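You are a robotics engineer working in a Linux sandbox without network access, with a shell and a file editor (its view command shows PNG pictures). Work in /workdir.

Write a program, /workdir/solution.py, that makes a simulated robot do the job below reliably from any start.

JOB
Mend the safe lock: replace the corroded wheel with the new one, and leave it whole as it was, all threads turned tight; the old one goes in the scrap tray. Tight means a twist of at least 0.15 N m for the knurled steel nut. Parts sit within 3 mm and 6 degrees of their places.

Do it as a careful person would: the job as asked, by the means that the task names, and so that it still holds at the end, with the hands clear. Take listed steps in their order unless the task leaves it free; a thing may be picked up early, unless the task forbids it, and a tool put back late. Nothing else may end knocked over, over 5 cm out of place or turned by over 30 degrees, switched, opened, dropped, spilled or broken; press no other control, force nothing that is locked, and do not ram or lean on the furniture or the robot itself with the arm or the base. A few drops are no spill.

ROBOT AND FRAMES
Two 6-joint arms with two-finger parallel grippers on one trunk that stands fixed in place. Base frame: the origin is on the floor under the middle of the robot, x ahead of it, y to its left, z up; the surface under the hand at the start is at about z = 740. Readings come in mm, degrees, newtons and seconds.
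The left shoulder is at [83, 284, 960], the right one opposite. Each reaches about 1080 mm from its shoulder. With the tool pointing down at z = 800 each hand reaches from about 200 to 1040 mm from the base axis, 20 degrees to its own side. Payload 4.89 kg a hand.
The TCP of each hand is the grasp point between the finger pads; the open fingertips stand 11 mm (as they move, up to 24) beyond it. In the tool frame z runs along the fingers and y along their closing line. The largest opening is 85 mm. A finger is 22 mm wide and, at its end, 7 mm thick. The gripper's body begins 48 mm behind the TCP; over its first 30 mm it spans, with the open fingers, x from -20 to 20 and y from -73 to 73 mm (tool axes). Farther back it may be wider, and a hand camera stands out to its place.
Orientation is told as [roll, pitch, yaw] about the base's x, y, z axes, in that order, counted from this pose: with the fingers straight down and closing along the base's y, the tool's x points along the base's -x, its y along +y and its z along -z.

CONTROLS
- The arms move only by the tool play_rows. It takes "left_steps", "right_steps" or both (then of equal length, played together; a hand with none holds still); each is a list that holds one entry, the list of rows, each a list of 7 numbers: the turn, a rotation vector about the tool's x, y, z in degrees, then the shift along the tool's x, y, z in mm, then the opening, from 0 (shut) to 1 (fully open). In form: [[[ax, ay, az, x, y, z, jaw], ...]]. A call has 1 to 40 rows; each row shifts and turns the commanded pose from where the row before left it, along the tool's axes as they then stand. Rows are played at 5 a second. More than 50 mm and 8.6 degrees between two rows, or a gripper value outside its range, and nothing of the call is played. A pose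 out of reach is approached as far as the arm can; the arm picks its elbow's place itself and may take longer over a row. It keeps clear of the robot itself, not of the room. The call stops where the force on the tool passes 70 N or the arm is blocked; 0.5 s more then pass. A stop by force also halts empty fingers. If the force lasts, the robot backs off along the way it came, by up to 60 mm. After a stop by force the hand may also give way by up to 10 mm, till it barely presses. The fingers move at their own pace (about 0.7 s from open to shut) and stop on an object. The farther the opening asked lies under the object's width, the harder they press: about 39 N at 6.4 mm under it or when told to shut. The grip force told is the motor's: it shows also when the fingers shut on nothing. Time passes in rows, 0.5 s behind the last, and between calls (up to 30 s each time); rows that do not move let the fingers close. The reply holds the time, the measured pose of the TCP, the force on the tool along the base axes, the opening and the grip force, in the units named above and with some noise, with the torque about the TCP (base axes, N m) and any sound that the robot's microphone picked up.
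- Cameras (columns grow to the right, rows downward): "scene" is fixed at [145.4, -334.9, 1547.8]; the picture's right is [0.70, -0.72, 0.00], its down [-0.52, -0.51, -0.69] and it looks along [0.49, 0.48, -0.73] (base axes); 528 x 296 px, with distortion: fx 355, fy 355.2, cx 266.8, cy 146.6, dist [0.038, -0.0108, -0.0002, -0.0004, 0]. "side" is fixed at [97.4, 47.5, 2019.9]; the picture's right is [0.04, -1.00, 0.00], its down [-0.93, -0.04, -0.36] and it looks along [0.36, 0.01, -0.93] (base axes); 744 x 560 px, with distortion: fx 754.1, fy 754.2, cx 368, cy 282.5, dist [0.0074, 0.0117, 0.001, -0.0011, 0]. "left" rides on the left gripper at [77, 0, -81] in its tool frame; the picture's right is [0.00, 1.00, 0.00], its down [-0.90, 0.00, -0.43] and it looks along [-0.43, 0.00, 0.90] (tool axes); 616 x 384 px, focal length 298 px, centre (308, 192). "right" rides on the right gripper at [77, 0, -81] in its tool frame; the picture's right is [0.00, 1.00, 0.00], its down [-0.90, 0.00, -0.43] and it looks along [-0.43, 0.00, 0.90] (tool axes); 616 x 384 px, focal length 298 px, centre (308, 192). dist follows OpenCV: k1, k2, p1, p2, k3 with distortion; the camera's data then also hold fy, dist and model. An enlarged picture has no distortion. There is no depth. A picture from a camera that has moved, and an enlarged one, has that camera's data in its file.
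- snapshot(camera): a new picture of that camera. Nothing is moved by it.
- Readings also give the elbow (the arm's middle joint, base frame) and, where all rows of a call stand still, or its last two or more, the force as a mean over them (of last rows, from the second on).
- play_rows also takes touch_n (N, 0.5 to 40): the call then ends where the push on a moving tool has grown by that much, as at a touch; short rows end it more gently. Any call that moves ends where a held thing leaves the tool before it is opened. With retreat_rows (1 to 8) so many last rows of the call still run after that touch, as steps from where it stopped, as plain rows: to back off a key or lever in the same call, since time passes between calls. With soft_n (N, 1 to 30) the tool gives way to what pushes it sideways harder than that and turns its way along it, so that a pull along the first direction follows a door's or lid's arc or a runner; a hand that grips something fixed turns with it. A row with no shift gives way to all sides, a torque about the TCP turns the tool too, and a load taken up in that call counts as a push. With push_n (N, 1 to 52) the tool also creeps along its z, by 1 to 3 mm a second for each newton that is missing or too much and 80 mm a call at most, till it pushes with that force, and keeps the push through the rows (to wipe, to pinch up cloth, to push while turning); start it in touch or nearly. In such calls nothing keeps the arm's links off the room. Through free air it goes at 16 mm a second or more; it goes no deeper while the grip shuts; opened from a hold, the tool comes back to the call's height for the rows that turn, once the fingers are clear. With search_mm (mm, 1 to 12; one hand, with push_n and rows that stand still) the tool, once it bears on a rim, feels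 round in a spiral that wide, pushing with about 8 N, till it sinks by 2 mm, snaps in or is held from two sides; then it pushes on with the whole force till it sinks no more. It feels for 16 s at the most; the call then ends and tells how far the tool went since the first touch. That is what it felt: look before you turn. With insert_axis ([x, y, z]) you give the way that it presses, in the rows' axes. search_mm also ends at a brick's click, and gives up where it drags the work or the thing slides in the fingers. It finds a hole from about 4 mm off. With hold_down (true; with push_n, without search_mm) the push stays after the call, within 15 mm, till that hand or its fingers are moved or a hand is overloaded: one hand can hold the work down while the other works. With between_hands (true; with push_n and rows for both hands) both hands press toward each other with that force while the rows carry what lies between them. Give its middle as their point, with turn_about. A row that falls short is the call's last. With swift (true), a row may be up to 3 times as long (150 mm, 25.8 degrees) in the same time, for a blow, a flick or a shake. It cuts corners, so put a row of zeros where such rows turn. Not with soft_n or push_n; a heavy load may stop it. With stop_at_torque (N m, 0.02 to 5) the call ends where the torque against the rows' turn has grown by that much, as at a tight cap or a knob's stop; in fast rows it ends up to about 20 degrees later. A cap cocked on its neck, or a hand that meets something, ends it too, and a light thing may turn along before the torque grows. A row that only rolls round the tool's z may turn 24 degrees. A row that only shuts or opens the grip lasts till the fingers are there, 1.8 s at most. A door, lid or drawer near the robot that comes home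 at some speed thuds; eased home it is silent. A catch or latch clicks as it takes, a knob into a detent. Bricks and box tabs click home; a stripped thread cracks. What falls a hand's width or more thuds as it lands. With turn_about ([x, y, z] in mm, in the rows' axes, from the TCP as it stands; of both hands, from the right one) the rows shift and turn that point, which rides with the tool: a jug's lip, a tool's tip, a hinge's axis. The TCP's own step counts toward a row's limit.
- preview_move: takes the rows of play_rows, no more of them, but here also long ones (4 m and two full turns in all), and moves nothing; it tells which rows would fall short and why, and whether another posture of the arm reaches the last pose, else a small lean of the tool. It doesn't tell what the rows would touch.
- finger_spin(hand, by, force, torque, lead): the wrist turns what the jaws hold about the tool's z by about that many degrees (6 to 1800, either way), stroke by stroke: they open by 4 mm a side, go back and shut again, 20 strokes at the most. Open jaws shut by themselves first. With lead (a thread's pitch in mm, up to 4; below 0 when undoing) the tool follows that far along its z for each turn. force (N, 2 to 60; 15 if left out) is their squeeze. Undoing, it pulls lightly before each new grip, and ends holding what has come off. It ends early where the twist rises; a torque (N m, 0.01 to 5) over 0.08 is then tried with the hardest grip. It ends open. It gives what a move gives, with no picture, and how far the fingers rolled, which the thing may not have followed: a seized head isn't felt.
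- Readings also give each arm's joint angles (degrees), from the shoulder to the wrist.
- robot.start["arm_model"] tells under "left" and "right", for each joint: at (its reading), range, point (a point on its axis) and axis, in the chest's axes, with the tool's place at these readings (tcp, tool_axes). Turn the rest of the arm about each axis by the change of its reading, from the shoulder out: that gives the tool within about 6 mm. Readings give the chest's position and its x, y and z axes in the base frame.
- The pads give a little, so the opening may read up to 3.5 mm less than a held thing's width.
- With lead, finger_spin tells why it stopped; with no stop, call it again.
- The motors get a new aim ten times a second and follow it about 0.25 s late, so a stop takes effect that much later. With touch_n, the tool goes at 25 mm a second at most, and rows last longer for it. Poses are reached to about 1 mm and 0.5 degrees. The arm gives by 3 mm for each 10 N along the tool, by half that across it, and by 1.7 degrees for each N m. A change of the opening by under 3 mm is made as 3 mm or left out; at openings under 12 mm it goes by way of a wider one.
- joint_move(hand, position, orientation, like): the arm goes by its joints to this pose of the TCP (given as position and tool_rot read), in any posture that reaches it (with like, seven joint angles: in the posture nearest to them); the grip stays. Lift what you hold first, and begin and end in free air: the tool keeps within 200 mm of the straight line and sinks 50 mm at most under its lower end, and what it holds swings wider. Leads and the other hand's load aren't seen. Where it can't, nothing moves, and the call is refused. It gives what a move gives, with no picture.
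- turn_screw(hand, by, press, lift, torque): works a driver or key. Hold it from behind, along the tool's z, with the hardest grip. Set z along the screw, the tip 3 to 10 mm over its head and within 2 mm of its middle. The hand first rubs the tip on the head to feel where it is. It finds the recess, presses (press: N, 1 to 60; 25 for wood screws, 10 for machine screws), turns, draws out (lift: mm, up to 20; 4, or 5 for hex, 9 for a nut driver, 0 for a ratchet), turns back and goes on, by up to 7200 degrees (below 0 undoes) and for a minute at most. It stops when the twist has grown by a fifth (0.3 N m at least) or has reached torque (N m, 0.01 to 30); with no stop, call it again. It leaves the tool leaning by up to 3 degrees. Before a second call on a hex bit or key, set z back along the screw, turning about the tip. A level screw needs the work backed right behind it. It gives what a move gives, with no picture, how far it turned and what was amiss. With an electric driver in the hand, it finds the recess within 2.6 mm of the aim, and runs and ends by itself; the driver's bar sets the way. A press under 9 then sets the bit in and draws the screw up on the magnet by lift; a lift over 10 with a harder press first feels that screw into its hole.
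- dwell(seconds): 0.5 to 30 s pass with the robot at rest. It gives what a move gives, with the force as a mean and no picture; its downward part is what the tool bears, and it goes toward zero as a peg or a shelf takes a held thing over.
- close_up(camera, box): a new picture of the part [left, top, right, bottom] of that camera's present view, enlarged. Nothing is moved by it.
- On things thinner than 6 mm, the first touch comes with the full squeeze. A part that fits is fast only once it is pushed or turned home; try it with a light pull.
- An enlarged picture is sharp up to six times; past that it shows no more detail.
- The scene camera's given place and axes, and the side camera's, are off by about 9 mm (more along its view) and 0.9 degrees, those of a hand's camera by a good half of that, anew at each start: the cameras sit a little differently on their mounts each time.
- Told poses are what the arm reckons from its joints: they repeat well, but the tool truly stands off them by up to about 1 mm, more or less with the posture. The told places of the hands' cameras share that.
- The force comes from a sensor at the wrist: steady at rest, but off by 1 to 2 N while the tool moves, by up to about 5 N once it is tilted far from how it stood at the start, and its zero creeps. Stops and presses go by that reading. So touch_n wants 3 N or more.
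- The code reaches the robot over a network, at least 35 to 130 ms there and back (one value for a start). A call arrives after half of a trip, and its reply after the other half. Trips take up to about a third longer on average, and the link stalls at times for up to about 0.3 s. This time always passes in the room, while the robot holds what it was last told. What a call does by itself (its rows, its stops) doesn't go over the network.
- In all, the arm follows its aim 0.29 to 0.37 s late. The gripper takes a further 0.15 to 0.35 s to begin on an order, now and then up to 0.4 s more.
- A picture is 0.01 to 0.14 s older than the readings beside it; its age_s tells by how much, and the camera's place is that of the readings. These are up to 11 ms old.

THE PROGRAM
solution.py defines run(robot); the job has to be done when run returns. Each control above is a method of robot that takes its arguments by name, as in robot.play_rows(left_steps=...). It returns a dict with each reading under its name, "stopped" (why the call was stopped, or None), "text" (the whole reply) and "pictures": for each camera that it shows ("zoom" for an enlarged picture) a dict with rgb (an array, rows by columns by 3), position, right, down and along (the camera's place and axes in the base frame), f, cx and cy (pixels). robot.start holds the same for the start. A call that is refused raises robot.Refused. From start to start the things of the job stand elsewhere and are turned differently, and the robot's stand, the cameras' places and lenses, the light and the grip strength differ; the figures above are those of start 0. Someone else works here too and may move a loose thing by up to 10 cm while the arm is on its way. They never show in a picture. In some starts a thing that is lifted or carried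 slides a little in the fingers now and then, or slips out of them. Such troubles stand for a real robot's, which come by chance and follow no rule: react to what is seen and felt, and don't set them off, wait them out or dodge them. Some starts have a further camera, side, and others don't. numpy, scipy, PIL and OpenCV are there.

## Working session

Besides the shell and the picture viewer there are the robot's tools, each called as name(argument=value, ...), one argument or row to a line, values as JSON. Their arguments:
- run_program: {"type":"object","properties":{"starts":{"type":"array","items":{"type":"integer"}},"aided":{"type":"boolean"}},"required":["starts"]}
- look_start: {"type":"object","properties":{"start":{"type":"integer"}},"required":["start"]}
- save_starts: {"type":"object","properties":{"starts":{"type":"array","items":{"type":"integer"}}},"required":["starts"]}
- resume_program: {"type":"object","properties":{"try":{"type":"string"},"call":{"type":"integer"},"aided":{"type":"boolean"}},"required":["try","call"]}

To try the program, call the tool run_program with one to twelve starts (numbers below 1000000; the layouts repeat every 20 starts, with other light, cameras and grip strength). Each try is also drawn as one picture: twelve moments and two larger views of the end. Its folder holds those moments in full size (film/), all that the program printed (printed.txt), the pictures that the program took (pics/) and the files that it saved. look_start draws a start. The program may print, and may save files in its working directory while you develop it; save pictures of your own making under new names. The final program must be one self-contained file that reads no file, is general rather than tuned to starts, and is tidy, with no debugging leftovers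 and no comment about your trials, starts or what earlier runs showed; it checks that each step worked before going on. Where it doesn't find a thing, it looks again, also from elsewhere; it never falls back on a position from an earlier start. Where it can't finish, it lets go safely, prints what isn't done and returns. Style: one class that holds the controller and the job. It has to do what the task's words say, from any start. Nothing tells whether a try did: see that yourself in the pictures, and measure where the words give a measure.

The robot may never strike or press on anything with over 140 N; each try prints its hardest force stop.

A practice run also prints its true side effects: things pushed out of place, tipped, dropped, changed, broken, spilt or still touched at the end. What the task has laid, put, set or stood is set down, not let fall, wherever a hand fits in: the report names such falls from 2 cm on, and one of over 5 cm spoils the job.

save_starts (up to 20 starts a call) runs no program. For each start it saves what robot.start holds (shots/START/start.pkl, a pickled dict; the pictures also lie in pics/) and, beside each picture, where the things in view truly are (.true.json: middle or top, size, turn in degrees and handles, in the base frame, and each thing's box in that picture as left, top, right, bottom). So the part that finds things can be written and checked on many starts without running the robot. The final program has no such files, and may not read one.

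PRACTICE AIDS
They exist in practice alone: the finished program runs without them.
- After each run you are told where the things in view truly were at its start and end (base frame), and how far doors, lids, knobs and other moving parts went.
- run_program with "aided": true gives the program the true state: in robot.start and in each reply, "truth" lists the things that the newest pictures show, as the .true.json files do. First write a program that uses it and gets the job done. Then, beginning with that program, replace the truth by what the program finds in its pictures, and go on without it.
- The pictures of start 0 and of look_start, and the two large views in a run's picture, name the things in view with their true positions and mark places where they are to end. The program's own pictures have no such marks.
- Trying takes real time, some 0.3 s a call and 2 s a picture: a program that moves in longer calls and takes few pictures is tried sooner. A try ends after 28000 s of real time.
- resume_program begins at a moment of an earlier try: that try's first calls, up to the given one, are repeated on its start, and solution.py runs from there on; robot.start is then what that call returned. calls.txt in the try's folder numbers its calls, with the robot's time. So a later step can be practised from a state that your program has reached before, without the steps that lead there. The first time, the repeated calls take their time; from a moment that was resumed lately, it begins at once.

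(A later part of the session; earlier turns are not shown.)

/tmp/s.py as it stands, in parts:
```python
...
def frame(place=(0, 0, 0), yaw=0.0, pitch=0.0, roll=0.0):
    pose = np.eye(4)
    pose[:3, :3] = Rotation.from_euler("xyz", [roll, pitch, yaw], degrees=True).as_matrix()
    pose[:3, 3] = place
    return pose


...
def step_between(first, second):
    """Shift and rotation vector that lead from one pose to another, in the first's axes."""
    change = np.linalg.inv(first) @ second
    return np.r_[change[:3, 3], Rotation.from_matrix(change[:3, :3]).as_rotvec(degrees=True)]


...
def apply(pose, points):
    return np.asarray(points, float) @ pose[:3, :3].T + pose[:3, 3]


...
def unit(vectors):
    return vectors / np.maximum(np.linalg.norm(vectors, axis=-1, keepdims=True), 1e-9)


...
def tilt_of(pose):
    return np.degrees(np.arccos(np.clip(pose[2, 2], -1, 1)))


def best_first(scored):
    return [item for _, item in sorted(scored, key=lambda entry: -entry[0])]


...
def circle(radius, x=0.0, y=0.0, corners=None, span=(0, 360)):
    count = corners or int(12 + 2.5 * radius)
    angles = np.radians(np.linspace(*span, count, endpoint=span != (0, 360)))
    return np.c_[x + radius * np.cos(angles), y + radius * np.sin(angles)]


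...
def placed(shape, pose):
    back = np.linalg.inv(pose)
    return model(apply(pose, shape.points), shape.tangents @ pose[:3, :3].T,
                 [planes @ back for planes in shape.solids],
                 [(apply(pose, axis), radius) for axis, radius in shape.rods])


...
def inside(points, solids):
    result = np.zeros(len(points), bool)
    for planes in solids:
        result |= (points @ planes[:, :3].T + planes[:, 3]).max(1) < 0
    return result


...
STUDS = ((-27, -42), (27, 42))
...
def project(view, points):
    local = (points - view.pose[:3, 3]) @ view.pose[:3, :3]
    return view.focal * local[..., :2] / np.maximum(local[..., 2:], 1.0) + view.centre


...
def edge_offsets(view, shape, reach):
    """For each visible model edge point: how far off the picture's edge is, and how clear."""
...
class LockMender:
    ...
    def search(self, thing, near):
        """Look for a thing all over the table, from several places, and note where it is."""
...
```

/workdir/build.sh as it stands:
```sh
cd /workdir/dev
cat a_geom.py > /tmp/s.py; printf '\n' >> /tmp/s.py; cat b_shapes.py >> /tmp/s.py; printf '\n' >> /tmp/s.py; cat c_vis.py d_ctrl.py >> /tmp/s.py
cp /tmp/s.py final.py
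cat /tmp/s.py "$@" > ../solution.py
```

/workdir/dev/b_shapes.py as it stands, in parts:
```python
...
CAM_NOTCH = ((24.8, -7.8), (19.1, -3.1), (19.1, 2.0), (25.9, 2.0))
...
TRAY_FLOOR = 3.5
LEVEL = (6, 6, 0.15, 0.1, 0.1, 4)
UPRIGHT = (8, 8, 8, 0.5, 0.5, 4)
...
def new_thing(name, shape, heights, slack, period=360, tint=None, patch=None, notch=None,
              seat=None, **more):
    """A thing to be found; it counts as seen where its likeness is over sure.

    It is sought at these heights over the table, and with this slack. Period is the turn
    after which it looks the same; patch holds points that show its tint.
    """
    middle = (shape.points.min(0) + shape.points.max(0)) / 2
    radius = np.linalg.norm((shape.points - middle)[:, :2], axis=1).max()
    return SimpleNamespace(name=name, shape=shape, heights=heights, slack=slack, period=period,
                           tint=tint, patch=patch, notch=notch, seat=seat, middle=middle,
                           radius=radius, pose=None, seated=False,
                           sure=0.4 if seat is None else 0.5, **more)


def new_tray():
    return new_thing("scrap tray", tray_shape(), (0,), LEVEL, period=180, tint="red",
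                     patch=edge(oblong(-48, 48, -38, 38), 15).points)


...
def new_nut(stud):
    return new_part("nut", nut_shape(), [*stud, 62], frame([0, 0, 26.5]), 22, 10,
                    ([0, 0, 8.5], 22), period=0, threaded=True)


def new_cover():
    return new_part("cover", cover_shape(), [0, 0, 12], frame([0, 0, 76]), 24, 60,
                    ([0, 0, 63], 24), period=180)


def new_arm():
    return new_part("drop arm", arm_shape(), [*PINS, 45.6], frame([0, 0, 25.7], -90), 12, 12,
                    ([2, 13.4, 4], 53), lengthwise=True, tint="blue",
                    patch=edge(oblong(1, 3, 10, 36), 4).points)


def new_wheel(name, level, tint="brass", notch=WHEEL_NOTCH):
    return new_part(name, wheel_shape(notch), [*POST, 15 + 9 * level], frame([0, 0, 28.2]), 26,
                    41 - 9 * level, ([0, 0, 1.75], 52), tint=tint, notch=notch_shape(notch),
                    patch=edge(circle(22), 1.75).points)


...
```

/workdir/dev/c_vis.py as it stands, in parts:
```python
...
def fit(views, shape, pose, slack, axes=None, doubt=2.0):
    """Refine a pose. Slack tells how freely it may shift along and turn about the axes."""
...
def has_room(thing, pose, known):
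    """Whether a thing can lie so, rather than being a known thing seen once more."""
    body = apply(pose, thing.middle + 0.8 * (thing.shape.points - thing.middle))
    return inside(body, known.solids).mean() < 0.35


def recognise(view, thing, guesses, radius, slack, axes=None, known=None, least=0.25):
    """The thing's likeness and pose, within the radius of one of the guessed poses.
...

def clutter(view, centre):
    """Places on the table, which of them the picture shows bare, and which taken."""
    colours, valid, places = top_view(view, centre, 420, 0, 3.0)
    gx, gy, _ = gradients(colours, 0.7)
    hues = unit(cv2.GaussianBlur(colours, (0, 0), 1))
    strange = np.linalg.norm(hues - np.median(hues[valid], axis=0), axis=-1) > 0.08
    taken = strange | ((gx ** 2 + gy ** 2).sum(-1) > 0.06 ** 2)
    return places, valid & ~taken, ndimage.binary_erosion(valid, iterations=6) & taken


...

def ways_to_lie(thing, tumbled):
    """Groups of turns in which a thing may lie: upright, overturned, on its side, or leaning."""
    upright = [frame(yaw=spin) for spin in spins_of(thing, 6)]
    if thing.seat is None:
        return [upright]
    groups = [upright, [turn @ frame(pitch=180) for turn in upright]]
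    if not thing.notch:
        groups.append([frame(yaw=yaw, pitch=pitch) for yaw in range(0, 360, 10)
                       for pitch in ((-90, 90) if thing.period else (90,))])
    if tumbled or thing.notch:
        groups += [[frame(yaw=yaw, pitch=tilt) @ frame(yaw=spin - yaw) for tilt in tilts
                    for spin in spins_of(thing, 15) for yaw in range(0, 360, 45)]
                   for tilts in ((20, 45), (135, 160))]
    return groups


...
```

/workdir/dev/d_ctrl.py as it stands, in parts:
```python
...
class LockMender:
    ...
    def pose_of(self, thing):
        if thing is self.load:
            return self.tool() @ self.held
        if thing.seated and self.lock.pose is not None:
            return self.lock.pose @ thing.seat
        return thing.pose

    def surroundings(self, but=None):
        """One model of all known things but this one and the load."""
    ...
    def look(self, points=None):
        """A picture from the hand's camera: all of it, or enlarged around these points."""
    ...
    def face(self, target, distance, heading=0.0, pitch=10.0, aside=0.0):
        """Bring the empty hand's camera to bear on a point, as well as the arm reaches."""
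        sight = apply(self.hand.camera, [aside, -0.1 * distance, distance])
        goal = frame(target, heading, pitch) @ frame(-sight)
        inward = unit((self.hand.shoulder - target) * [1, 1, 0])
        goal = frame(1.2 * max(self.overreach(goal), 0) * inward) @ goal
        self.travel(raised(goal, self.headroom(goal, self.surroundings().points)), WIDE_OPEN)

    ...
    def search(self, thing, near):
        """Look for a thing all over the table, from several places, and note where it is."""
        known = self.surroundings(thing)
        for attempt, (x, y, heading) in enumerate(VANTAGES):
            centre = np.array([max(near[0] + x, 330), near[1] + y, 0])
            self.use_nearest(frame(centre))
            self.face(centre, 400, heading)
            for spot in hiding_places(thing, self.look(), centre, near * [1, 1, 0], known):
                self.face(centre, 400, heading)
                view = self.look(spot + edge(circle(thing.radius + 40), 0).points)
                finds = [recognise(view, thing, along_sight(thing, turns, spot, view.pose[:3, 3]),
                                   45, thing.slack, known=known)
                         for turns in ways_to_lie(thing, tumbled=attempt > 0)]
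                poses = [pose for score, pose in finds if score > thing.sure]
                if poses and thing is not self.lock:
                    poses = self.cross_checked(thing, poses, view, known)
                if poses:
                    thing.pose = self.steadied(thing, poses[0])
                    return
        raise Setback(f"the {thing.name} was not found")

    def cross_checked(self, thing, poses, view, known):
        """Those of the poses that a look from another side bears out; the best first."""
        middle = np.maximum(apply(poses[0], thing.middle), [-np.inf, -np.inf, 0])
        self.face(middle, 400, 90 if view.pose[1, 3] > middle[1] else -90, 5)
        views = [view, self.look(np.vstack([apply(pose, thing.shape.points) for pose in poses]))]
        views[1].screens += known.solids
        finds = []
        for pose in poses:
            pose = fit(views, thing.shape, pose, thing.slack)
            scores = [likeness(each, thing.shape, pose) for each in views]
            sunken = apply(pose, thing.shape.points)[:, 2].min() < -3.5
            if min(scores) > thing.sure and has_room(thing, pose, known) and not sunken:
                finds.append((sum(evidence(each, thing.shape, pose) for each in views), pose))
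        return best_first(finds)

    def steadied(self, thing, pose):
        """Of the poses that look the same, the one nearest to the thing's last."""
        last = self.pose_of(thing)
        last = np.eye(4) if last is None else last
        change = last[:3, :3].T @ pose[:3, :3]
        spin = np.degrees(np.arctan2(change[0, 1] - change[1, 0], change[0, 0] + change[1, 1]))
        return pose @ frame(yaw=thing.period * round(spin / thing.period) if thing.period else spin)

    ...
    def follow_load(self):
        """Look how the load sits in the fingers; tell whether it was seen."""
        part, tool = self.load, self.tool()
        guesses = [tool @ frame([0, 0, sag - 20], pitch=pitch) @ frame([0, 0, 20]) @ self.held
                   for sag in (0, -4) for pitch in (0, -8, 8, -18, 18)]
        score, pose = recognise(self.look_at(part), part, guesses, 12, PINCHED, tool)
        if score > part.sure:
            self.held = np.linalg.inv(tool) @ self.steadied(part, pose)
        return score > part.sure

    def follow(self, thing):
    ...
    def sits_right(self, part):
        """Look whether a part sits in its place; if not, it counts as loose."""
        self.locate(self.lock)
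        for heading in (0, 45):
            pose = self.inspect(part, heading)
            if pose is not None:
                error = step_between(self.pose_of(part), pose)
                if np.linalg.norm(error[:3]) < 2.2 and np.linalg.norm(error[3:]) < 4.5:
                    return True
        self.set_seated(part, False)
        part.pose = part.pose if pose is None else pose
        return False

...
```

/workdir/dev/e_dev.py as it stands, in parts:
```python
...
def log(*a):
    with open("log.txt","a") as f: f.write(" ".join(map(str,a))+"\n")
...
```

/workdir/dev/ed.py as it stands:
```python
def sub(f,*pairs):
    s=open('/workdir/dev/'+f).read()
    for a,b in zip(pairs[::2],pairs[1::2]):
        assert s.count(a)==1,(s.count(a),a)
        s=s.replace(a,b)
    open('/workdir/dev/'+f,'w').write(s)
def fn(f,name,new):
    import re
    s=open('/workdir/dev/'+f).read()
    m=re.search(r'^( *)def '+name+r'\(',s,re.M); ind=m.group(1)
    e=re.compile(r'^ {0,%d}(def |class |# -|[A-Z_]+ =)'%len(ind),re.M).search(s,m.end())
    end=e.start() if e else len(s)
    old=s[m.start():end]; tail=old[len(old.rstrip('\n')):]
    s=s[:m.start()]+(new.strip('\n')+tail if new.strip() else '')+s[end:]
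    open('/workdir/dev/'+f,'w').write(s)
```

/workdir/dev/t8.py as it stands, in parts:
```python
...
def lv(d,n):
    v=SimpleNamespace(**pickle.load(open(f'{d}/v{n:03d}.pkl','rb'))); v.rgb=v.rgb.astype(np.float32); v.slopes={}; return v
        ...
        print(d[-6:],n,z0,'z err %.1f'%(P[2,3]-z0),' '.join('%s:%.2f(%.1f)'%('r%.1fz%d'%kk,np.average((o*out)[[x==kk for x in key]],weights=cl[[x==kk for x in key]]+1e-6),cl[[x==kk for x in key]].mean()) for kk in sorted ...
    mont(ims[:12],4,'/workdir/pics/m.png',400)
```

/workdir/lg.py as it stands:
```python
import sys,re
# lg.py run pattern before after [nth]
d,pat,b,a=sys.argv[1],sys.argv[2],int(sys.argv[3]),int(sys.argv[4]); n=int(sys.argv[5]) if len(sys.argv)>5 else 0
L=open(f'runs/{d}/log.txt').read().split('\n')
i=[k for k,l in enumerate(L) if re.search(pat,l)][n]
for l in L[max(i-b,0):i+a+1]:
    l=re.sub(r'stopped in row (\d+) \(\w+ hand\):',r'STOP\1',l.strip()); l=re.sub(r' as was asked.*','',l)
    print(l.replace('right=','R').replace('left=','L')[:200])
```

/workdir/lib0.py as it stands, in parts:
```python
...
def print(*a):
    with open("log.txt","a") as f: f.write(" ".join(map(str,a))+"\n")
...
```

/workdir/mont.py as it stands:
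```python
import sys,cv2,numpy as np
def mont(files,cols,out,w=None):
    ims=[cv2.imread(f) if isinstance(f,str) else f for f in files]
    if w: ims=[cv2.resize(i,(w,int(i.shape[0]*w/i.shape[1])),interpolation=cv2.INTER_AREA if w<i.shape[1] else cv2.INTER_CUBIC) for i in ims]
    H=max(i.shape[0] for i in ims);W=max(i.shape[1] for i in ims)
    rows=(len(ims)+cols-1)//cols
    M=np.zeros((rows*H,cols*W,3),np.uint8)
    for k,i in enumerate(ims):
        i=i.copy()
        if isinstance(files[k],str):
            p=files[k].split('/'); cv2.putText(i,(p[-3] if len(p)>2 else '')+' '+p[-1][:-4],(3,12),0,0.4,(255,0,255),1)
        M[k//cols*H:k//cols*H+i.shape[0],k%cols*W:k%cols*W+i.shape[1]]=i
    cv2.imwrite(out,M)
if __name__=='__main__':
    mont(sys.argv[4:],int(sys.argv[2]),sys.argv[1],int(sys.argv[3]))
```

```bash
cd /workdir && cat > dev/t15.py <<'E'
from t8 import *
import collections
def P_(m): x,y,z,r,p,yw=map(float,m); return frame([x,y,z],yw,p,r)
R=r'\[(\S+) (\S+) (\S+)\|r(\S+) p(\S+) y(\S+)\]'
seat={'new wheel':[frame([0,14,33])],'drive cam':[frame([0,14,42])],'drop arm':[frame([16,-32,45.6])],'cover':[frame([0,0,12])],'nut':[frame([*s,62]) for s in STUDS]}
E=collections.defaultdict(list)
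for f in sorted(glob.glob('/workdir/runs/01[5-9]*/log.txt')+glob.glob('/workdir/runs/02*/log.txt')):
    on=False
    for l in open(f):
        if 'SITS_RIGHT' in l: on=True
        if 'sits_right ->' in l: on=False
        m=re.match(r' *inspect (\D+) '+R,l)
        if m and on:
            if m.group(1)=='lock': L=P_(m.groups()[1:])
            else:
                P=P_(m.groups()[1:]); e=min((step_between(L@s,P) for s in seat[m.group(1)]),key=lambda e:np.abs(e[:3]).sum()); E[m.group(1)].append(e)
        elif on and 'inspect' in l: print(f[14:26],l.strip())
for k,v in E.items():
    v=np.array(v); print(k,len(v),'min',np.round(v.min(0),1),'max',np.round(v.max(0),1),'sd',np.round(v.std(0),2))
E
python dev/t15.py
```

```text
020_start20/ inspect drop arm None err [ 0.2 -0.3 -1. ] true tilt 0 yaw 0.0
020_start26/ inspect nut None err [0.7 0.5 0.1] true tilt 180 yaw -36.0
020_start26/ inspect nut None err [0.7 0.5 0.1] true tilt 180 yaw -36.0
new wheel 37 min [-0.5 -0.3 -2.6 -0.5 -1.4 -1.4] max [0.6 0.5 0.2 0.9 0.3 0.5] sd [0.27 0.2  0.58 0.34 0.36 0.37]
drive cam 100 min [ -0.8  -0.8 -11.3  -1.7  -2.8  -8.2] max [ 0.6  0.8  0.2  3.8  0.7 12.3] sd [0.27 0.26 4.2  0.86 0.61 3.15]
drop arm 29 min [-0.3 -0.3 -1.1 -2.3 -2.2 -1. ] max [ 1.   0.8  1.  -0.   1.5  1.1] sd [0.34 0.27 0.44 0.61 0.64 0.56]
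cover 29 min [-0.2 -0.6 -1.  -0.4 -0.3 -0.2] max [0.6 0.5 0.3 0.6 0.1 0.2] sd [0.21 0.23 0.34 0.22 0.11 0.11]
nut 54 min [-0.8 -0.8 -1.8 -2.  -3.3 -0.1] max [0.9 0.6 0.7 0.9 1.2 0.1] sd [0.44 0.33 0.48 0.63 0.87 0.02]
```

```bash
cd /workdir && python lg.py 020_start20 "inspect drop arm None" 4 6; grep -n "SEARCH\|cross\|None" runs/020_start20/log.txt | sed 's/  */ /g' | cut -c1-170 | grep -v "rec #"; grep -c "does not sit" runs/01[5-9]*/log.txt | grep -v ":0"; python lg.py 020_start20 "SEARCH new wheel" 0 30;  python lg.py 020_start24 "SEARCH new wheel" 0 12
```

```text
c396 L5 t680 [659.5 50.9 157.2|r0.1 p0.1 y0.1] F -0.5 -0.9 -0.3 Tz 0.01 w 85.2 0.0
c398 L6 t682 [659.1 -49.5 156.9|r0.3 p0.2 y0.1] F -0.3 -0.6 -0.1 Tz 0.0 w 85.2 0.0
rec #134 drop arm 0.79 [651.3 -12.5 43.5|r-1.4 p-2.0 y-0.4] n=9 0.2s
rec #135 drop arm 0.83 [651.8 -12.8 44.9|r0.4 p-1.6 y0.1] n=9 0.2s
inspect drop arm None err [ 0.2 -0.3 -1. ] true tilt 0 yaw 0.0
c400 L8 t685 [621.0 42.5 157.3|r-0.2 p0.0 y45.2] F -0.2 -0.8 0.5 Tz 0.02 w 85.2 0.0
c402 L6 t687 [691.3 -28.8 157.9|r0.1 p0.0 y45.1] F -0.4 -0.7 0.0 Tz 0.01 w 85.2 0.0
rec #136 drop arm 0.80 [650.8 -12.3 45.5|r-1.6 p-1.9 y-0.7] n=9 0.2s
rec #137 drop arm 0.77 [651.2 -12.5 45.7|r-0.6 p-0.6 y-0.5] n=9 0.2s
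inspect drop arm [651.5 -12.0 44.1|r-0.6 p-1.6 y-0.2] err [ 0.9  0.4 -2. ] true tilt 0 yaw 0.0
sits_right -> True
2:SEARCH lock [620. 0. 0.]
39:SEARCH new wheel [635.3 19.8 0. ]
46: cross new wheel err [ 1.4 2.2 -2.8] true tilt 0 yaw -17.0
98: cross new wheel err [-0.4 1.8 -5. ] true tilt 0 yaw -17.0
150: cross new wheel err [ 0.8 4.1 -2.9] true tilt 0 yaw -17.0
202: cross new wheel err [ 1.7 0. -1.6] true tilt 0 yaw -17.0
254: cross new wheel [511.8 248.8 15.9|r-1.2 p-0.6 y-17.5] [511.8 248.8 15.9|r-1.2 p-0.6 y-17.5] [511.8 248.9 19.1|r178.5 p-0.3 y-17.7] [511.8 248.9 19.1|r178.5 p-0.3 y-1
255:SEARCH scrap tray [635.3 19.8 0. ]
259: cross scrap tray [544.9 -199.3 -1.4|r0.3 p0.1 y114.5] err [-1.1 0.7 -0.8] true tilt 0 yaw 25.0
524: inspect corroded wheel None err [ 0.2 -0.5 -0.8] true tilt 0 yaw 0.0
525: SEARCH corroded wheel [ 545.2 -200.5 7.2]
533: cross corroded wheel [544.6 -200.2 5.2|r-1.1 p0.9 y-0.7] [545.0 -200.1 9.0|r177.9 p4.3 y-1.0] [545.0 -200.1 9.4|r177.8 p1.9 y-0.7] err [-0.4 -0.1 1.7] true tilt 0 ya
538: inspect corroded wheel None err [-0.4 -0.1 1.7] true tilt 0 yaw 0.0
677: inspect drop arm None err [ 0.2 -0.3 -1. ] true tilt 0 yaw 0.0
693: inspect cover None err [ 93.3 -23.4 -0.4] true tilt 0 yaw -12.0
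694: SEARCH cover [429.3 -64.4 31.6]
701: cross cover err [ 0.7 -0.1 0. ] true tilt 0 yaw -12.0
710: cross cover [336.1 -42.0 1.4|r0.9 p-0.2 y167.9] err [ 0.4 -0.5 1.4] true tilt 0 yaw -12.0
945: inspect corroded wheel None err [-0.4 -0.1 1.7] true tilt 0 yaw 0.0
946: SEARCH corroded wheel [ 544.6 -200.1 9.7]
953: cross corroded wheel [544.6 -199.8 6.1|r-1.1 p1.3 y-0.4] [545.0 -199.8 9.9|r178.2 p3.8 y-0.4] err [-0.4 0.2 2.6] true tilt 0 yaw 0.0
runs/017_start1/log.txt:7
runs/017_start12/log.txt:7
runs/017_start14/log.txt:7
runs/017_start4/log.txt:7
runs/017_start5/log.txt:6
SEARCH new wheel [635.3  19.8   0. ]
c34 L7 t87 [598.8 19.9 302.6|r0.0 p10.0 y-0.1] F -0.4 -0.3 0.1 Tz -0.01 w 85.2 0.1
rec #15 new wheel 0.77 [513.6 250.1 13.7|r-0.1 p0.1 y-17.2] n=4 0.2s
rec #15 new wheel 0.69 [513.6 250.5 16.6|r-179.7 p0.6 y-16.8] n=4 0.2s
rec #15 new wheel 0.77 [513.6 250.1 13.8|r-0.1 p0.1 y-17.2] n=64 0.3s
rec #15 new wheel 0.68 [513.6 250.5 16.6|r-179.7 p0.5 y-16.8] n=64 0.3s
c37 L14 t92 [512.7 282.7 319.1|r0.0 p4.9 y-90.1] F -0.4 -0.9 -0.1 Tz 0.01 w 85.2 0.0
cross new wheel err [ 1.4  2.2 -2.8] true tilt 0 yaw -17.0
c39 L14 t96 [598.8 20.1 303.3|r0.1 p10.2 y0.2] F 0.4 -0.2 0.3 Tz 0.0 w 85.2 0.0
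rec #17 new wheel 0.00 None n=4 0.1s
rec #17 new wheel 0.00 None n=4 0.1s
rec #17 new wheel 0.00 None n=64 0.2s
rec #17 new wheel 0.00 None n=64 0.2s
rec #18 new wheel 0.00 None n=4 0.1s
rec #18 new wheel 0.00 None n=4 0.1s
rec #18 new wheel 0.00 None n=64 0.2s
rec #18 new wheel 0.00 None n=64 0.2s
rec #19 new wheel 0.00 None n=4 0.1s
rec #19 new wheel 0.00 None n=4 0.1s
rec #19 new wheel 0.00 None n=64 0.2s
rec #19 new wheel 0.00 None n=64 0.2s
rec #20 new wheel 0.00 None n=4 0.1s
rec #20 new wheel 0.00 None n=4 0.1s
rec #20 new wheel 0.00 None n=64 0.2s
rec #20 new wheel 0.00 None n=64 0.2s
rec #21 new wheel 0.00 None n=4 0.1s
rec #21 new wheel 0.00 None n=4 0.1s
rec #21 new wheel 0.00 None n=64 0.2s
rec #21 new wheel 0.00 None n=64 0.2s
rec #22 new wheel 0.00 None n=4 0.1s
rec #22 new wheel 0.00 None n=4 0.1s
SEARCH new wheel [633.6  19.6   0. ]
c34 L7 t87 [596.9 20.7 302.4|r0.0 p10.3 y-0.1] F -0.2 0.5 -0.5 Tz 0.0 w 84.8 0.0
rec #15 new wheel 0.80 [492.7 208.7 14.7|r-0.3 p-0.2 y8.3] n=4 0.2s
rec #15 new wheel 0.71 [492.6 209.4 16.8|r-179.5 p0.0 y8.6] n=4 0.2s
rec #15 new wheel 0.80 [492.7 208.7 14.8|r-0.3 p-0.2 y8.3] n=64 0.3s
rec #15 new wheel 0.71 [492.6 209.4 16.9|r-179.5 p0.0 y8.6] n=64 0.3s
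c37 L14 t92 [492.5 242.1 319.5|r0.1 p4.8 y-90.0] F -0.4 0.0 0.7 Tz -0.02 w 84.8 0.1
cross new wheel err [-0.5  0.7 -1.8] true tilt 0 yaw 8.0
c39 L14 t96 [596.9 20.1 302.9|r-0.2 p10.2 y0.0] F 0.0 -0.5 -0.2 Tz -0.02 w 84.8 0.1
rec #17 new wheel 0.00 None n=4 0.1s
rec #17 new wheel 0.00 None n=4 0.1s
rec #17 new wheel 0.00 None n=64 0.2s
rec #17 new wheel 0.00 None n=64 0.2s
```

```bash
cd /workdir/dev && python - <<'E'
from ed import *
sub('c_vis.py','''    body = apply(pose, thing.middle + 0.8 * (thing.shape.points - thing.middle))
    return inside(body, known.solids).mean() < 0.35
''','''    core = apply(pose, thing.middle + 0.4 * (thing.shape.points - thing.middle))
    return inside(core, known.solids).mean() < 0.6
''','''def clutter(view, centre):''','''def triangulate(views, thing, pose, slack):
    """Refine a pose by two views, which are first shifted so that their lines of sight meet."""
    eyes = np.array([view.pose[:3, 3] for view in views])
    spots = [apply(recognise(view, thing, [pose], 10, SHIFTED)[1], thing.middle) for view in views]
    across = np.array([np.eye(3) - np.outer(sight, sight) for sight in unit(spots - eyes)])
    meeting = np.linalg.solve(across.sum(0), np.einsum("vij,vj->i", across, eyes))
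    views = [SimpleNamespace(**{**vars(view), "pose": frame(way @ (meeting - eye)) @ view.pose})
             for view, way, eye in zip(views, across, eyes)]
    pose = frame(meeting - apply(pose, thing.middle)) @ pose
    pose = fit(views, thing.shape, pose, slack, doubt=1.2)
    return SimpleNamespace(pose=pose,
                           likeness=min(likeness(view, thing.shape, pose) for view in views),
                           evidence=sum(evidence(view, thing.shape, pose) for view in views))


def clutter(view, centre):''')
sub('b_shapes.py','LEVEL = (','SHIFTED = (4, 4, 1, 0.1, 0.1, 0.1)\nLEVEL = (')
E
cd .. && sh build.sh e_dev.py && cat > dev/t16.py <<'E'
from t8 import *
import collections
def P_(m): x,y,z,r,p,yw=map(float,m); return frame([x,y,z],yw,p,r)
R=r'\[(\S+) (\S+) (\S+)\|r(\S+) p(\S+) y(\S+)\]'
T={'cover':new_cover(),'nut':new_nut(STUDS[0]),'drop arm':new_arm(),'drive cam':new_wheel('drive cam',3,'steel',CAM_NOTCH),'new wheel':new_wheel('new wheel',2),'corroded wheel':new_wheel('corroded wheel',2,'rust'),'scrap tray':new_tray()}
def truth(v,t,P):
    X=[x for x in v.truth or [] if t.name.split()[-1] in x['name'].split()[-1:] and 'centre' in x]
    if not X: return None,None
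    c=apply(P,t.middle)+[0,0,740]; x=min(X,key=lambda x:np.linalg.norm(x['centre']-c)); return c-x['centre'],x['tilt']
def pairs(pat,kind):
    for f in sorted(glob.glob(f'/workdir/runs/{pat}*/log.txt')):
        rs=[]
        for l in open(f):
            m=re.match(r' *rec #(\d+) (\D+) (\d\.\d\d) '+R,l)
            if m: rs.append((int(m.group(1)),m.group(2),float(m.group(3)),P_(m.groups()[3:])))
            if l.strip().startswith(kind) and rs[-1][1] in T: yield f[:-8],rs,l.strip()
if __name__=='__main__':
  if sys.argv[2]=='cross':
    for d,rs,l in pairs(sys.argv[1],'cross'):
        n=rs[-1][0]; t=T[rs[-1][1]]; vs=[lv(d,n),lv(d,n+1)]
        F=sorted([triangulate(vs,t,P,t.slack) for k,_,s,P in rs if k==n and s>t.sure],key=lambda f:-f.evidence)
        e,tl=truth(vs[1],t,F[0].pose)
        print(d[-11:],n,t.name,'old',l.count('|'),'err',e if e is None else np.round(e,1),'tilt',tl,'|',*['%.2f/%.0f/t%.0f'%(f.likeness,f.evidence,tilt_of(f.pose)) for f in F])
  else:
    S=collections.defaultdict(list)
    for d,rs,l in pairs(sys.argv[1],'inspect'):
        n=rs[-1][0]; t=T[rs[-1][1]]; vs=[lv(d,n-1),lv(d,n)]; P=max(rs[-2:],key=lambda r:r[2])[3]
        a=triangulate(vs,t,P,t.slack); b=a
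        if t.seat is not None:
            pt=np.array(t.pinch[0],float); b=triangulate(vs,t,a.pose@frame(pt)@(frame(pitch=180) if t.lengthwise else frame(roll=180))@frame(-pt),t.slack)
        e,tl=truth(vs[1],t,a.pose); m=re.search(R,l); eo=truth(vs[1],t,P_(m.groups()))[0] if m else None
        if a.likeness<.6 or (b is not a and b.evidence>.75*a.evidence) or not m: print(d[-11:],n,t.name,'old',bool(m),'err',e if e is None else np.round(e,1),'tilt',tl,'|',*['%.2f/%.0f/t%.0f'%(f.likeness,f.evidence,tilt_of(f.pose)) for f in (a,b)])
        elif e is not None: S[t.name].append([*e,*eo,a.likeness,abs(tilt_of(a.pose)-tl),abs(tilt_of(P_(m.groups()))-tl)])
    for k,v in S.items(): v=np.array(v); print(k,len(v),'mean',np.round(v.mean(0),2),'sd',np.round(v.std(0),2))
E
cd dev; python t16.py 020 cross | grep -v "scrap tray old 1"
```

```text
020_start20 15 new wheel old 0 err [0.5 0.4 0.1] tilt 0 | 0.75/147/t1 0.75/147/t1 0.66/75/t179 0.66/75/t179
020_start20 29 new wheel old 0 err [-0.1  0.5 -1.9] tilt 0 | 0.76/142/t1 0.76/142/t1 0.64/66/t179 0.57/48/t174
020_start20 43 new wheel old 0 err [0.6 0.8 0.4] tilt 0 | 0.77/154/t0 0.68/79/t180
020_start20 57 new wheel old 0 err [ 0.3 -0.1 -0.7] tilt 0 | 0.77/156/t0 0.77/156/t0 0.70/85/t180 0.70/85/t180
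020_start20 71 new wheel old 4 err [-0.4  0.9 -0.6] tilt 0 | 0.80/186/t2 0.80/186/t2 0.76/110/t178 0.75/110/t178
020_start20 100 corroded wheel old 3 err [-0.3 -0.   1.7] tilt 0 | 0.67/110/t2 0.64/60/t177 0.62/56/t177
020_start20 141 cover old 0 err [ 0.  -0.4  0.9] tilt 0 | 0.69/170/t1 0.81/136/t179
020_start20 144 cover old 1 err [ 0.3 -0.5  1.3] tilt 0 | 0.70/162/t1 0.34/-4/t178
020_start20 181 corroded wheel old 2 err [-0.3  0.3  2.3] tilt 0 | 0.63/95/t2 0.56/45/t175 0.50/22/t174
020_start21 15 new wheel old 4 err [-0.2  0.6  0.6] tilt 0 | 0.75/149/t1 0.75/149/t1 0.68/87/t179 0.57/50/t179
020_start22 15 new wheel old 4 err [2.3 1.  0.6] tilt 0 | 0.76/145/t1 0.76/145/t1 0.66/75/t179 0.66/74/t179
020_start23 15 new wheel old 0 err [ 0.9 -0.3 -0.4] tilt 0 | 0.74/151/t0 0.74/151/t0 0.65/80/t180 0.65/80/t180
020_start23 29 new wheel old 4 err [ 0.5 -1.  -0.9] tilt 0 | 0.75/154/t1 0.75/154/t1 0.65/80/t180 0.65/80/t180
020_start23 58 corroded wheel old 3 err [-0.1 -0.3  3.6] tilt 0 | 0.64/93/t2 0.55/39/t173 0.48/16/t173
020_start23 129 corroded wheel old 4 err [ 0.2 -0.4  1.5] tilt 0 | 0.75/143/t1 0.75/142/t1 0.67/75/t177 0.57/42/t175
020_start24 15 new wheel old 0 err [-1.  -1.1  1.7] tilt 0 | 0.77/148/t1 0.77/148/t1 0.67/77/t179 0.67/77/t179
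020_start24 29 new wheel old 4 err [-1.  -2.1  1. ] tilt 0 | 0.77/154/t2 0.77/154/t2 0.66/77/t179 0.66/77/t179
020_start24 58 corroded wheel old 3 err [-0.1 -0.9  2. ] tilt 0 | 0.68/119/t2 0.67/115/t2 0.64/63/t177 0.62/59/t177
020_start24 71 new wheel old 4 err [-2.  -0.6  5.2] tilt 20 | 0.57/88/t22 0.57/88/t22 0.56/38/t157 0.56/38/t157
020_start24 145 corroded wheel old 2 err [ 0.2 -0.7  1.2] tilt 0 | 0.70/123/t2 0.69/121/t2 0.62/66/t177 0.51/37/t177
020_start25 15 new wheel old 4 err [ 0.5  0.9 -0.6] tilt 0 | 0.81/168/t1 0.81/168/t1 0.71/89/t179 0.70/89/t179
020_start26 15 new wheel old 4 err [0.3 0.  1.8] tilt 0 | 0.76/149/t1 0.76/149/t1 0.67/75/t179 0.67/75/t179
020_start26 27 nut old 1 err None tilt None | 0.62/49/t177 0.59/25/t8
020_start27 15 new wheel old 4 err [-0.2 -0.2  1.4] tilt 0 | 0.78/165/t2 0.78/164/t2 0.71/85/t178 0.71/85/t178
020_start27 31 cover old 1 err [0.3 0.1 1. ] tilt 0 | 0.73/227/t0 0.85/166/t180
020_start28 15 new wheel old 4 err [ 0.6 -0.5  0.8] tilt 0 | 0.76/155/t1 0.76/155/t1 0.67/79/t179 0.67/79/t179
020_start29 15 new wheel old 4 err [-0.4  0.5  1.7] tilt 0 | 0.80/161/t1 0.80/161/t1 0.69/83/t179 0.69/83/t179
020_start29 102 nut old 1 err [-0.5  1.  -0.6] tilt 180 | 0.66/47/t178 0.40/12/t3
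020_start29 113 nut old 1 err [-0.4  0.4  1.6] tilt 180 | 0.66/54/t177 0.51/18/t9
020_start29 122 nut old 0 err [0.2 0.4 0.5] tilt 0 | 0.53/17/t13
020_start29 124 nut old 1 err [0.1 0.4 0.4] tilt 0 | 0.54/17/t9
```

```bash
cd /workdir/dev; python t16.py 020 inspect
```

```text
020_start20 91 scrap tray old True err [ 0.4 -0.8 -1.7] tilt 0 | 0.57/90/t0 0.57/90/t0
020_start20 96 scrap tray old True err [ 0.8 -1.1 -2.5] tilt 0 | 0.52/75/t0 0.52/75/t0
020_start20 98 corroded wheel old False err [ 0.4 -0.1 -2.7] tilt 0 | 0.79/162/t1 0.72/86/t179
020_start20 103 corroded wheel old False err [ 0.5  0.2 -3. ] tilt 0 | 0.76/148/t1 0.70/81/t179
020_start20 135 drop arm old False err [ 1.2  0.  -2.4] tilt 0 | 0.76/132/t2 0.43/4/t177
020_start20 139 cover old False err [ 88.2 -36.1 -30.8] tilt 0 | 0.05/-298/t1 0.06/-136/t179
020_start20 179 corroded wheel old False err [ 0.7  0.  -3. ] tilt 0 | 0.77/148/t1 0.69/77/t179
020_start23 54 scrap tray old True err [ 1.6 -1.  -2.6] tilt 0 | 0.46/21/t0 0.46/21/t0
020_start23 56 corroded wheel old False err [ 1.1 -0.1 -2.3] tilt 0 | 0.80/165/t1 0.71/84/t178
020_start23 127 corroded wheel old False err [ 0.9 -0.  -2. ] tilt 0 | 0.80/168/t1 0.73/88/t178
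020_start24 54 scrap tray old True err [ 1.7 -1.  -2.7] tilt 0 | 0.53/74/t0 0.53/74/t0
020_start24 56 corroded wheel old False err [ 0.6 -0.3 -2. ] tilt 0 | 0.78/155/t1 0.70/83/t179
020_start24 61 corroded wheel old False err [ 0.5 -0.7 -6.6] tilt 0 | 0.73/89/t180 0.80/163/t1
020_start24 69 new wheel old False err [-4.6 -3.7 16.4] tilt 0 | 0.12/-149/t6 0.44/19/t175
020_start24 143 corroded wheel old False err [ 0.4 -0.5 -6.9] tilt 0 | 0.70/87/t179 0.77/157/t1
020_start24 148 corroded wheel old False err [ 0.4 -0.9 -6.7] tilt 0 | 0.71/85/t180 0.77/154/t1
020_start26 25 nut old False err None tilt None | 0.14/-49/t8 0.17/-54/t177
020_start26 30 nut old True err None tilt None | 0.62/35/t5 0.72/66/t179
020_start26 51 scrap tray old True err [ 0.9 -0.9 -0.9] tilt 0 | 0.53/49/t0 0.53/49/t0
020_start26 56 scrap tray old True err [ 0.4 -0.6  0.1] tilt 0 | 0.56/91/t0 0.56/91/t0
020_start26 110 nut old True err [ 0.3  0.6 -3.7] tilt 180 | 0.64/37/t6 0.72/70/t180
020_start26 118 nut old True err [ 0.8  0.1 -3.8] tilt 180 | 0.63/37/t6 0.70/68/t179
020_start26 126 nut old True err None tilt None | 0.62/35/t6 0.72/69/t179
020_start26 134 nut old False err [ 1.   0.1 -4.8] tilt 180 | 0.56/26/t7 0.68/62/t179
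020_start26 136 nut old False err [ 0.3  0.1 -4.4] tilt 180 | 0.60/30/t4 0.74/73/t180
020_start26 140 nut old True err [ 0.6  0.3 -4.2] tilt 180 | 0.54/26/t6 0.70/65/t180
020_start26 148 nut old True err None tilt None | 0.64/40/t6 0.72/66/t179
020_start26 156 nut old True err [ 0.1  0.1 -3.7] tilt 180 | 0.64/39/t5 0.72/68/t180
020_start26 164 nut old True err [-0.2  0.4 -3.4] tilt 180 | 0.64/36/t5 0.72/70/t178
020_start26 172 nut old True err None tilt None | 0.62/34/t5 0.70/67/t180
020_start27 29 cover old False err [-59.7  55.4  57. ] tilt 0 | 0.04/-252/t4 0.10/-52/t175
020_start28 35 scrap tray old True err [ 0.7 -0.5 -0.5] tilt 0 | 0.58/119/t0 0.58/119/t0
020_start28 40 scrap tray old True err [ 0.6 -0.5 -0.2] tilt 0 | 0.58/122/t0 0.58/122/t0
020_start28 104 scrap tray old True err [ 0.5 -0.4 -0.4] tilt 0 | 0.58/123/t0 0.58/123/t0
020_start29 100 nut old False err [-0.1  1.  -4.2] tilt 180 | 0.61/32/t2 0.72/66/t180
020_start29 111 nut old False err [-1.  19.  83.9] tilt 180 | 0.14/-74/t167 0.16/-53/t18
020_start29 120 nut old False err [  3.8   0.6 -10.6] tilt 0 | 0.25/-40/t98 0.30/-32/t82
new wheel 23 mean [ 0.08  0.07 -1.04  0.09  0.05 -0.98  0.79  0.64  0.61] sd [0.7  0.5  0.8  0.7  0.5  0.78 0.03 0.37 0.38]
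drive cam 21 mean [ 0.49  0.14 -1.18  0.48  0.14 -1.1   0.8   0.69  0.79] sd [0.63 0.46 0.9  0.63 0.46 0.83 0.03 0.51 0.47]
drop arm 22 mean [ 0.57  0.1  -1.3   0.58  0.1  -1.3   0.8   1.42  1.43] sd [0.64 0.38 0.69 0.63 0.38 0.67 0.03 0.43 0.62]
cover 21 mean [ 0.14  0.09 -0.15  0.19  0.1  -0.21  0.73  0.3   0.33] sd [0.62 0.47 0.63 0.63 0.48 0.7  0.04 0.19 0.18]
nut 41 mean [ 0.31  0.17 -0.76  0.28  0.18 -0.73  0.71  0.93  1.2 ] sd [0.56 0.46 0.82 0.58 0.46 0.8  0.05 0.69 0.96]
scrap tray 20 mean [ 0.67 -0.03 -0.3   0.51  0.16  0.23  0.65  0.16  0.16] sd [0.5  0.5  0.73 0.52 0.35 0.3  0.03 0.08 0.08]
corroded wheel 16 mean [ 0.31  0.1  -0.61  0.31  0.12 -0.63  0.8   0.46  0.46] sd [0.45 0.46 0.73 0.46 0.46 0.73 0.02 0.23 0.27]
```

```bash
cd /workdir; python lg.py 020_start29 "SEARCH nut" 14 22 2 | cut -c1-140; cat rv.py; cat mont.py; python - <<'E'
import sys; sys.path.insert(0,'dev')
from t16 import *
ims=[]
for d,rs,l in pairs('020_start29','cross'):
    n=rs[-1][0]; t=T[rs[-1][1]]
    if n<120: continue
    vs=[lv(d,n),lv(d,n+1)]
    for v in vs:
        s,P=recognise(v,t,[frame([562,-11,0])],12,SHIFTED); print(n,s,evidence(v,t.shape,P))
        px=project(v,apply(P,t.middle)); k=110/(11*v.focal/400); M=np.array([[k,0,200-k*px[0]],[0,k,200-k*px[1]]]); im=cv2.warpAffine(v.rgb[:,:,::-1].astype(np.uint8),M,(400,400),flags=cv2.INTER_CUBIC)
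        p,a,o,cl=edge_offsets(v,placed(t.shape,P),.35)
        for q,w in zip(project(v,p),cl): q=M@[*q,1]; cv2.circle(im,(int(q[0]*16),int(q[1]*16)),24,(0,255,0) if w>.4 else (255,0,255),-1,cv2.LINE_AA,4)
        ims.append(im)
mont(ims,4,'/workdir/pics/m.png',400)
E
```

```text
c486 R6 touch_n=4 t921 [557.2 -9.1 28.3|r-0.1 p56.1 y106.1] F 1.3 1.2 2.9 Tz -0.17 w 21.6 32.6
c487 R13 touch_n=4 t923 [557.3 -9.0 21.9|r-0.0 p56.1 y106.2] F 1.9 1.6 3.6 Tz -0.27 w 21.6 32.5 STOP7 TOUCH
c488 R1 t924 [557.2 -9.0 22.9|r0.0 p56.1 y106.1] F 2.0 1.8 2.0 Tz -0.28 w 21.6 32.6
c489 R1 t925 [557.2 -9.1 22.9|r0.0 p56.1 y106.1] F 2.0 1.8 2.2 Tz -0.29 w 31.6 0.1
c490 R4 t927 [558.0 -9.8 47.6|r-0.1 p56.1 y106.1] F 2.1 2.3 1.3 Tz -0.33 w 31.6 0.0
set_down -> True
PICK nut
APPROACH nut
LOCATE nut
c491 R26 t932 [572.2 20.6 124.0|r0.0 p-0.1 y0.1] F 0.9 0.6 -0.3 Tz -0.04 w 85.2 0.0
c493 R6 t934 [572.7 -79.3 124.0|r0.1 p-0.1 y0.1] F 1.5 0.5 0.1 Tz -0.01 w 85.2 0.0
rec #119 nut 0.19 [557.9 -9.5 12.2|r88.3 p-28.7 y17.3] n=9 0.1s
rec #120 nut 0.36 [554.7 -11.7 17.3|r96.2 p-28.8 y17.7] n=9 0.1s
inspect nut None err [  1.9 -17.4  10. ] true tilt 0 yaw 130.0
SEARCH nut [562.9 -29.4  16. ]
c495 R8 t937 [526.6 -29.4 302.4|r-0.2 p10.0 y0.1] F 1.1 0.0 -1.0 Tz -0.04 w 85.2 0.1
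rec #122 nut 0.61 [559.5 -11.6 14.3|r3.1 p-15.2 y-0.4] n=4 0.1s
rec #122 nut 0.46 [559.4 -11.8 16.8|r178.2 p4.4 y179.9] n=4 0.1s
rec #122 nut 0.28 [536.7 -17.5 72.4|r-0.3 p79.2 y10.3] n=144 0.3s
c498 R14 t942 [558.4 19.8 321.9|r0.0 p5.2 y-90.2] F 1.1 -0.4 -0.7 Tz -0.01 w 85.2 0.0
cross nut err [-3.3  0.  14.5] true tilt 0 yaw 130.0
c500 R14 t945 [526.6 -29.0 303.6|r0.3 p10.0 y-0.1] F 1.9 0.1 -0.3 Tz -0.01 w 85.2 0.0
rec #124 nut 0.56 [562.4 -11.4 1.0|r2.6 p-10.9 y-0.3] n=4 0.1s
rec #124 nut 0.47 [559.5 -11.7 16.7|r180.0 p4.9 y-179.9] n=4 0.1s
rec #124 nut 0.23 [551.8 -23.0 52.6|r0.2 p87.6 y-78.1] n=144 0.3s
c502 R14 t950 [561.9 20.5 307.7|r0.0 p4.9 y-89.8] F 1.1 -0.4 -0.4 Tz 0.0 w 85.2 0.1
cross nut [562.3 -11.4 0.3|r0.8 p-10.1 y-0.3] err [0.1 0.5 0.7] true tilt 0 yaw 130.0
c504 R14 t953 [570.8 38.8 114.7|r-0.3 p0.1 y0.1] F 1.6 0.1 0.4 Tz 0.01 w 85.2 0.0
c506 R6 t955 [571.1 -61.2 115.0|r0.1 p0.0 y0.2] F 1.9 1.1 -0.3 Tz 0.0 w 85.2 0.0
rec #126 nut 0.78 [561.0 -11.2 -0.6|r1.1 p-2.7 y26.3] n=9 0.1s
rec #127 nut 0.77 [560.8 -12.0 -0.2|r-2.5 p-1.6 y17.8] n=9 0.1s
inspect nut [560.3 -11.7 -0.4|r-0.2 p0.5 y26.0] err [-0.6  0.4  0.1] true tilt 0 yaw 130.0
CHOOSE_HOLD nut
choose_hold -> fit [560.5 -11.5 26.1|r-0.2 p0.5 y26.0] w22
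c508 R6 t959 [560.6 -11.3 113.8|r-0.2 p0.7 y25.9] F 1.7 -0.3 -0.5 Tz -0.02 w 31.6 0.1
c509 R13 touch_n=8 t962 [560.7 -11.5 54.6|r-0.3 p0.6 y25.9] F 1.7 -0.1 -0.3 Tz 0.01 w 31.6 0.0
rec #128 nut 0.77 [560.3 -11.8 -0.4|r-0.2 p0.5 y26.0] n=1 0.1s
import sys,glob,pickle,os,cv2,numpy as np
from mont import mont
ims=[]
for a in sys.argv[1:]:
    d,ns=a.split(':')
    for n in ns.split(','):
        f=f'runs/{d}/r{int(n):03d}.jpg'
        if os.path.exists(f): im=cv2.imread(f)
        else:
            im=np.ascontiguousarray(pickle.load(open(f'runs/{d}/v{int(n):03d}.pkl','rb'))['rgb'][:,:,::-1]); cv2.putText(im,n,(4,22),0,.7,(0,255,255),2)
        ims.append(im)
mont(ims,min(3,len(ims)),'pics/m.png',520 if len(ims)>4 else 616)
import sys,cv2,numpy as np
def mont(files,cols,out,w=None):
    ims=[cv2.imread(f) if isinstance(f,str) else f for f in files]
    if w: ims=[cv2.resize(i,(w,int(i.shape[0]*w/i.shape[1])),interpolation=cv2.INTER_AREA if w<i.shape[1] else cv2.INTER_CUBIC) for i in ims]
    H=max(i.shape[0] for i in ims);W=max(i.shape[1] for i in ims)
    rows=(len(ims)+cols-1)//cols
    M=np.zeros((rows*H,cols*W,3),np.uint8)
    for k,i in enumerate(ims):
        i=i.copy()
        if isinstance(files[k],str):
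            p=files[k].split('/'); cv2.putText(i,(p[-3] if len(p)>2 else '')+' '+p[-1][:-4],(3,12),0,0.4,(255,0,255),1)
        M[k//cols*H:k//cols*H+i.shape[0],k%cols*W:k%cols*W+i.shape[1]]=i
    cv2.imwrite(out,M)
if __name__=='__main__':
    mont(sys.argv[4:],int(sys.argv[2]),sys.argv[1],int(sys.argv[3]))
122 0.5019437688716125 4.155501509728998
122 0.6419024325330096 15.352194602640761
124 0.5000293648639269 4.002349189114152
124 0.621973194196292 16.50942664284403
```

View /workdir/pics/m.png

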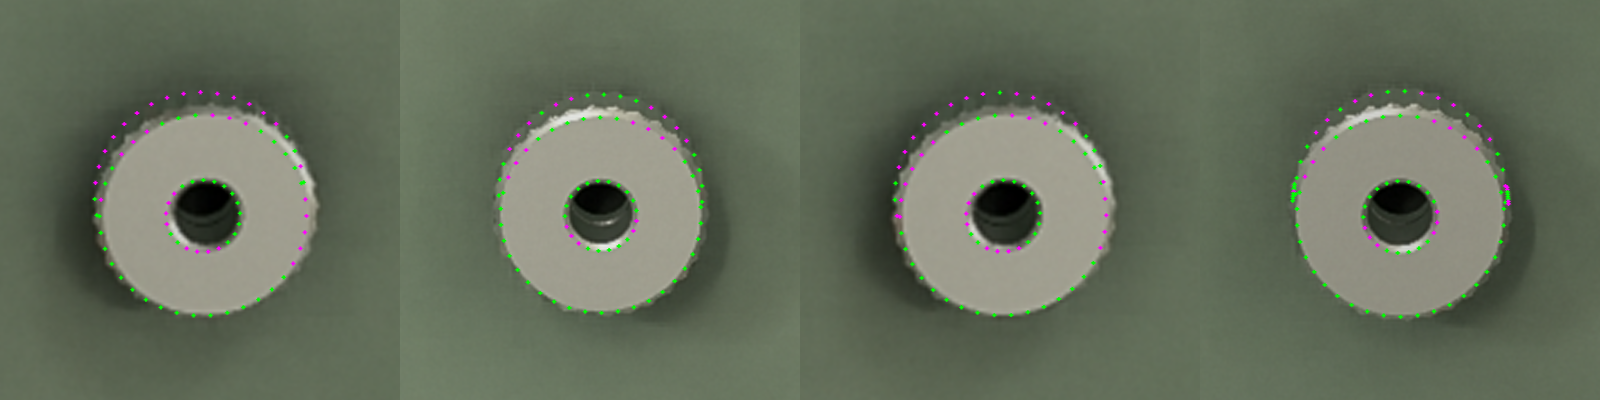

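```bash
cd /workdir/dev && python - <<'E'
from ed import *
fn('c_vis.py','triangulate','''
def judged(views, thing, pose, slack):
    """A pose refined by several views, with its least likeness and all the evidence for it."""
    pose = fit(views, thing.shape, pose, slack, doubt=1.2)
    return SimpleNamespace(pose=pose,
                           likeness=min(likeness(view, thing.shape, pose) for view in views),
                           evidence=sum(evidence(view, thing.shape, pose) for view in views))


def triangulated(views, thing, pose):
    """A pose judged by two views, which are first shifted so that their lines of sight meet."""
    eyes = np.array([view.pose[:3, 3] for view in views])
    spots = [apply(recognise(view, thing, [pose], 10, SHIFTED)[1], thing.middle) for view in views]
    across = np.array([np.eye(3) - np.outer(sight, sight) for sight in unit(spots - eyes)])
    meeting = np.linalg.solve(across.sum(0), np.einsum("vij,vj->i", across, eyes))
    views = [SimpleNamespace(**{**vars(view), "pose": frame(way @ (meeting - eye)) @ view.pose})
             for view, way, eye in zip(views, across, eyes)]
    return judged(views, thing, frame(meeting - apply(pose, thing.middle)) @ pose, thing.slack)
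''')
sub('c_vis.py','def ways_to_lie(','''def overturned(part, pose):
    """The pose of a part that fills the same place upside down."""
    centre = frame(part.pinch[0])
    over = frame(pitch=180) if part.lengthwise else frame(roll=180)
    return pose @ centre @ over @ np.linalg.inv(centre)


def ways_to_lie(''')
sub('b_shapes.py','sure=0.4 if seat is None else 0.5,','sure=0.4 if seat is None else 0.45,')
fn('d_ctrl.py','cross_checked','''
    def cross_checked(self, thing, poses, view, known):
        """Those of the poses that a look from another side bears out; the best first."""
        middle = np.maximum(apply(poses[0], thing.middle), [-np.inf, -np.inf, 0])
        self.face(middle, 400, 90 if view.pose[1, 3] > middle[1] else -90, 5)
        views = [view, self.look(np.vstack([apply(pose, thing.shape.points) for pose in poses]))]
        views[1].screens += known.solids
        return borne_out(views, thing, poses, known)
''')
sub('c_vis.py','def clutter(view, centre):','''def borne_out(views, thing, poses, known):
    """Those of the poses, refined, that two views confirm; the best supported comes first."""
    finds = [triangulated(views, thing, pose) for pose in poses]
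    return best_first((find.evidence, find.pose) for find in finds
                      if find.likeness > thing.sure and has_room(thing, find.pose, known)
                      and apply(find.pose, thing.shape.points)[:, 2].min() > -7)


def clutter(view, centre):''')
sub('d_ctrl.py','''        pose = fit(views, thing.shape, pose, slack, doubt=1.2)
        scores = [likeness(view, thing.shape, pose) for view in views]
        seen = np.mean(scores) > thing.sure and min(scores) > thing.sure - 0.1
        if seen and (thing.seat is None or has_room(thing, pose, self.surroundings(thing))):
            return self.steadied(thing, pose)
        return None
''','''        if thing.seat is None:
            find = judged(views, thing, pose, slack)
            return self.steadied(thing, find.pose) if find.likeness > thing.sure else None
        poses = borne_out(views, thing, [pose, overturned(thing, pose)], self.surroundings(thing))
        return self.steadied(thing, poses[0]) if poses else None
''','''        if score > part.sure:
            self.held = np.linalg.inv(tool) @ self.steadied(part, pose)
        return score > part.sure
''','''        seen = score > part.sure + 0.1
        if seen:
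            self.held = np.linalg.inv(tool) @ self.steadied(part, pose)
        return seen
''','''                error = step_between(self.pose_of(part), pose)
                if np.linalg.norm(error[:3]) < 2.2 and np.linalg.norm(error[3:]) < 4.5:
''','''                x, y, height, *turn = step_between(self.pose_of(part), pose)
                if np.hypot(x, y) < 2.2 and -4.5 < height < 2.2 and np.linalg.norm(turn) < 4.5:
''')
E
cd .. && sh build.sh e_dev.py && cd dev && python t16.py 018 cross | grep -v "scrap tray old 1\| 15 new wheel old 4"
```

```text
Traceback (most recent call last):
  File "/workdir/dev/t16.py", line 21, in <module>
    F=sorted([triangulate(vs,t,P,t.slack) for k,_,s,P in rs if k==n and s>t.sure],key=lambda f:-f.evidence)
              ^^^^^^^^^^^
NameError: name 'triangulate' is not defined. Did you mean: 'triangulated'?
```

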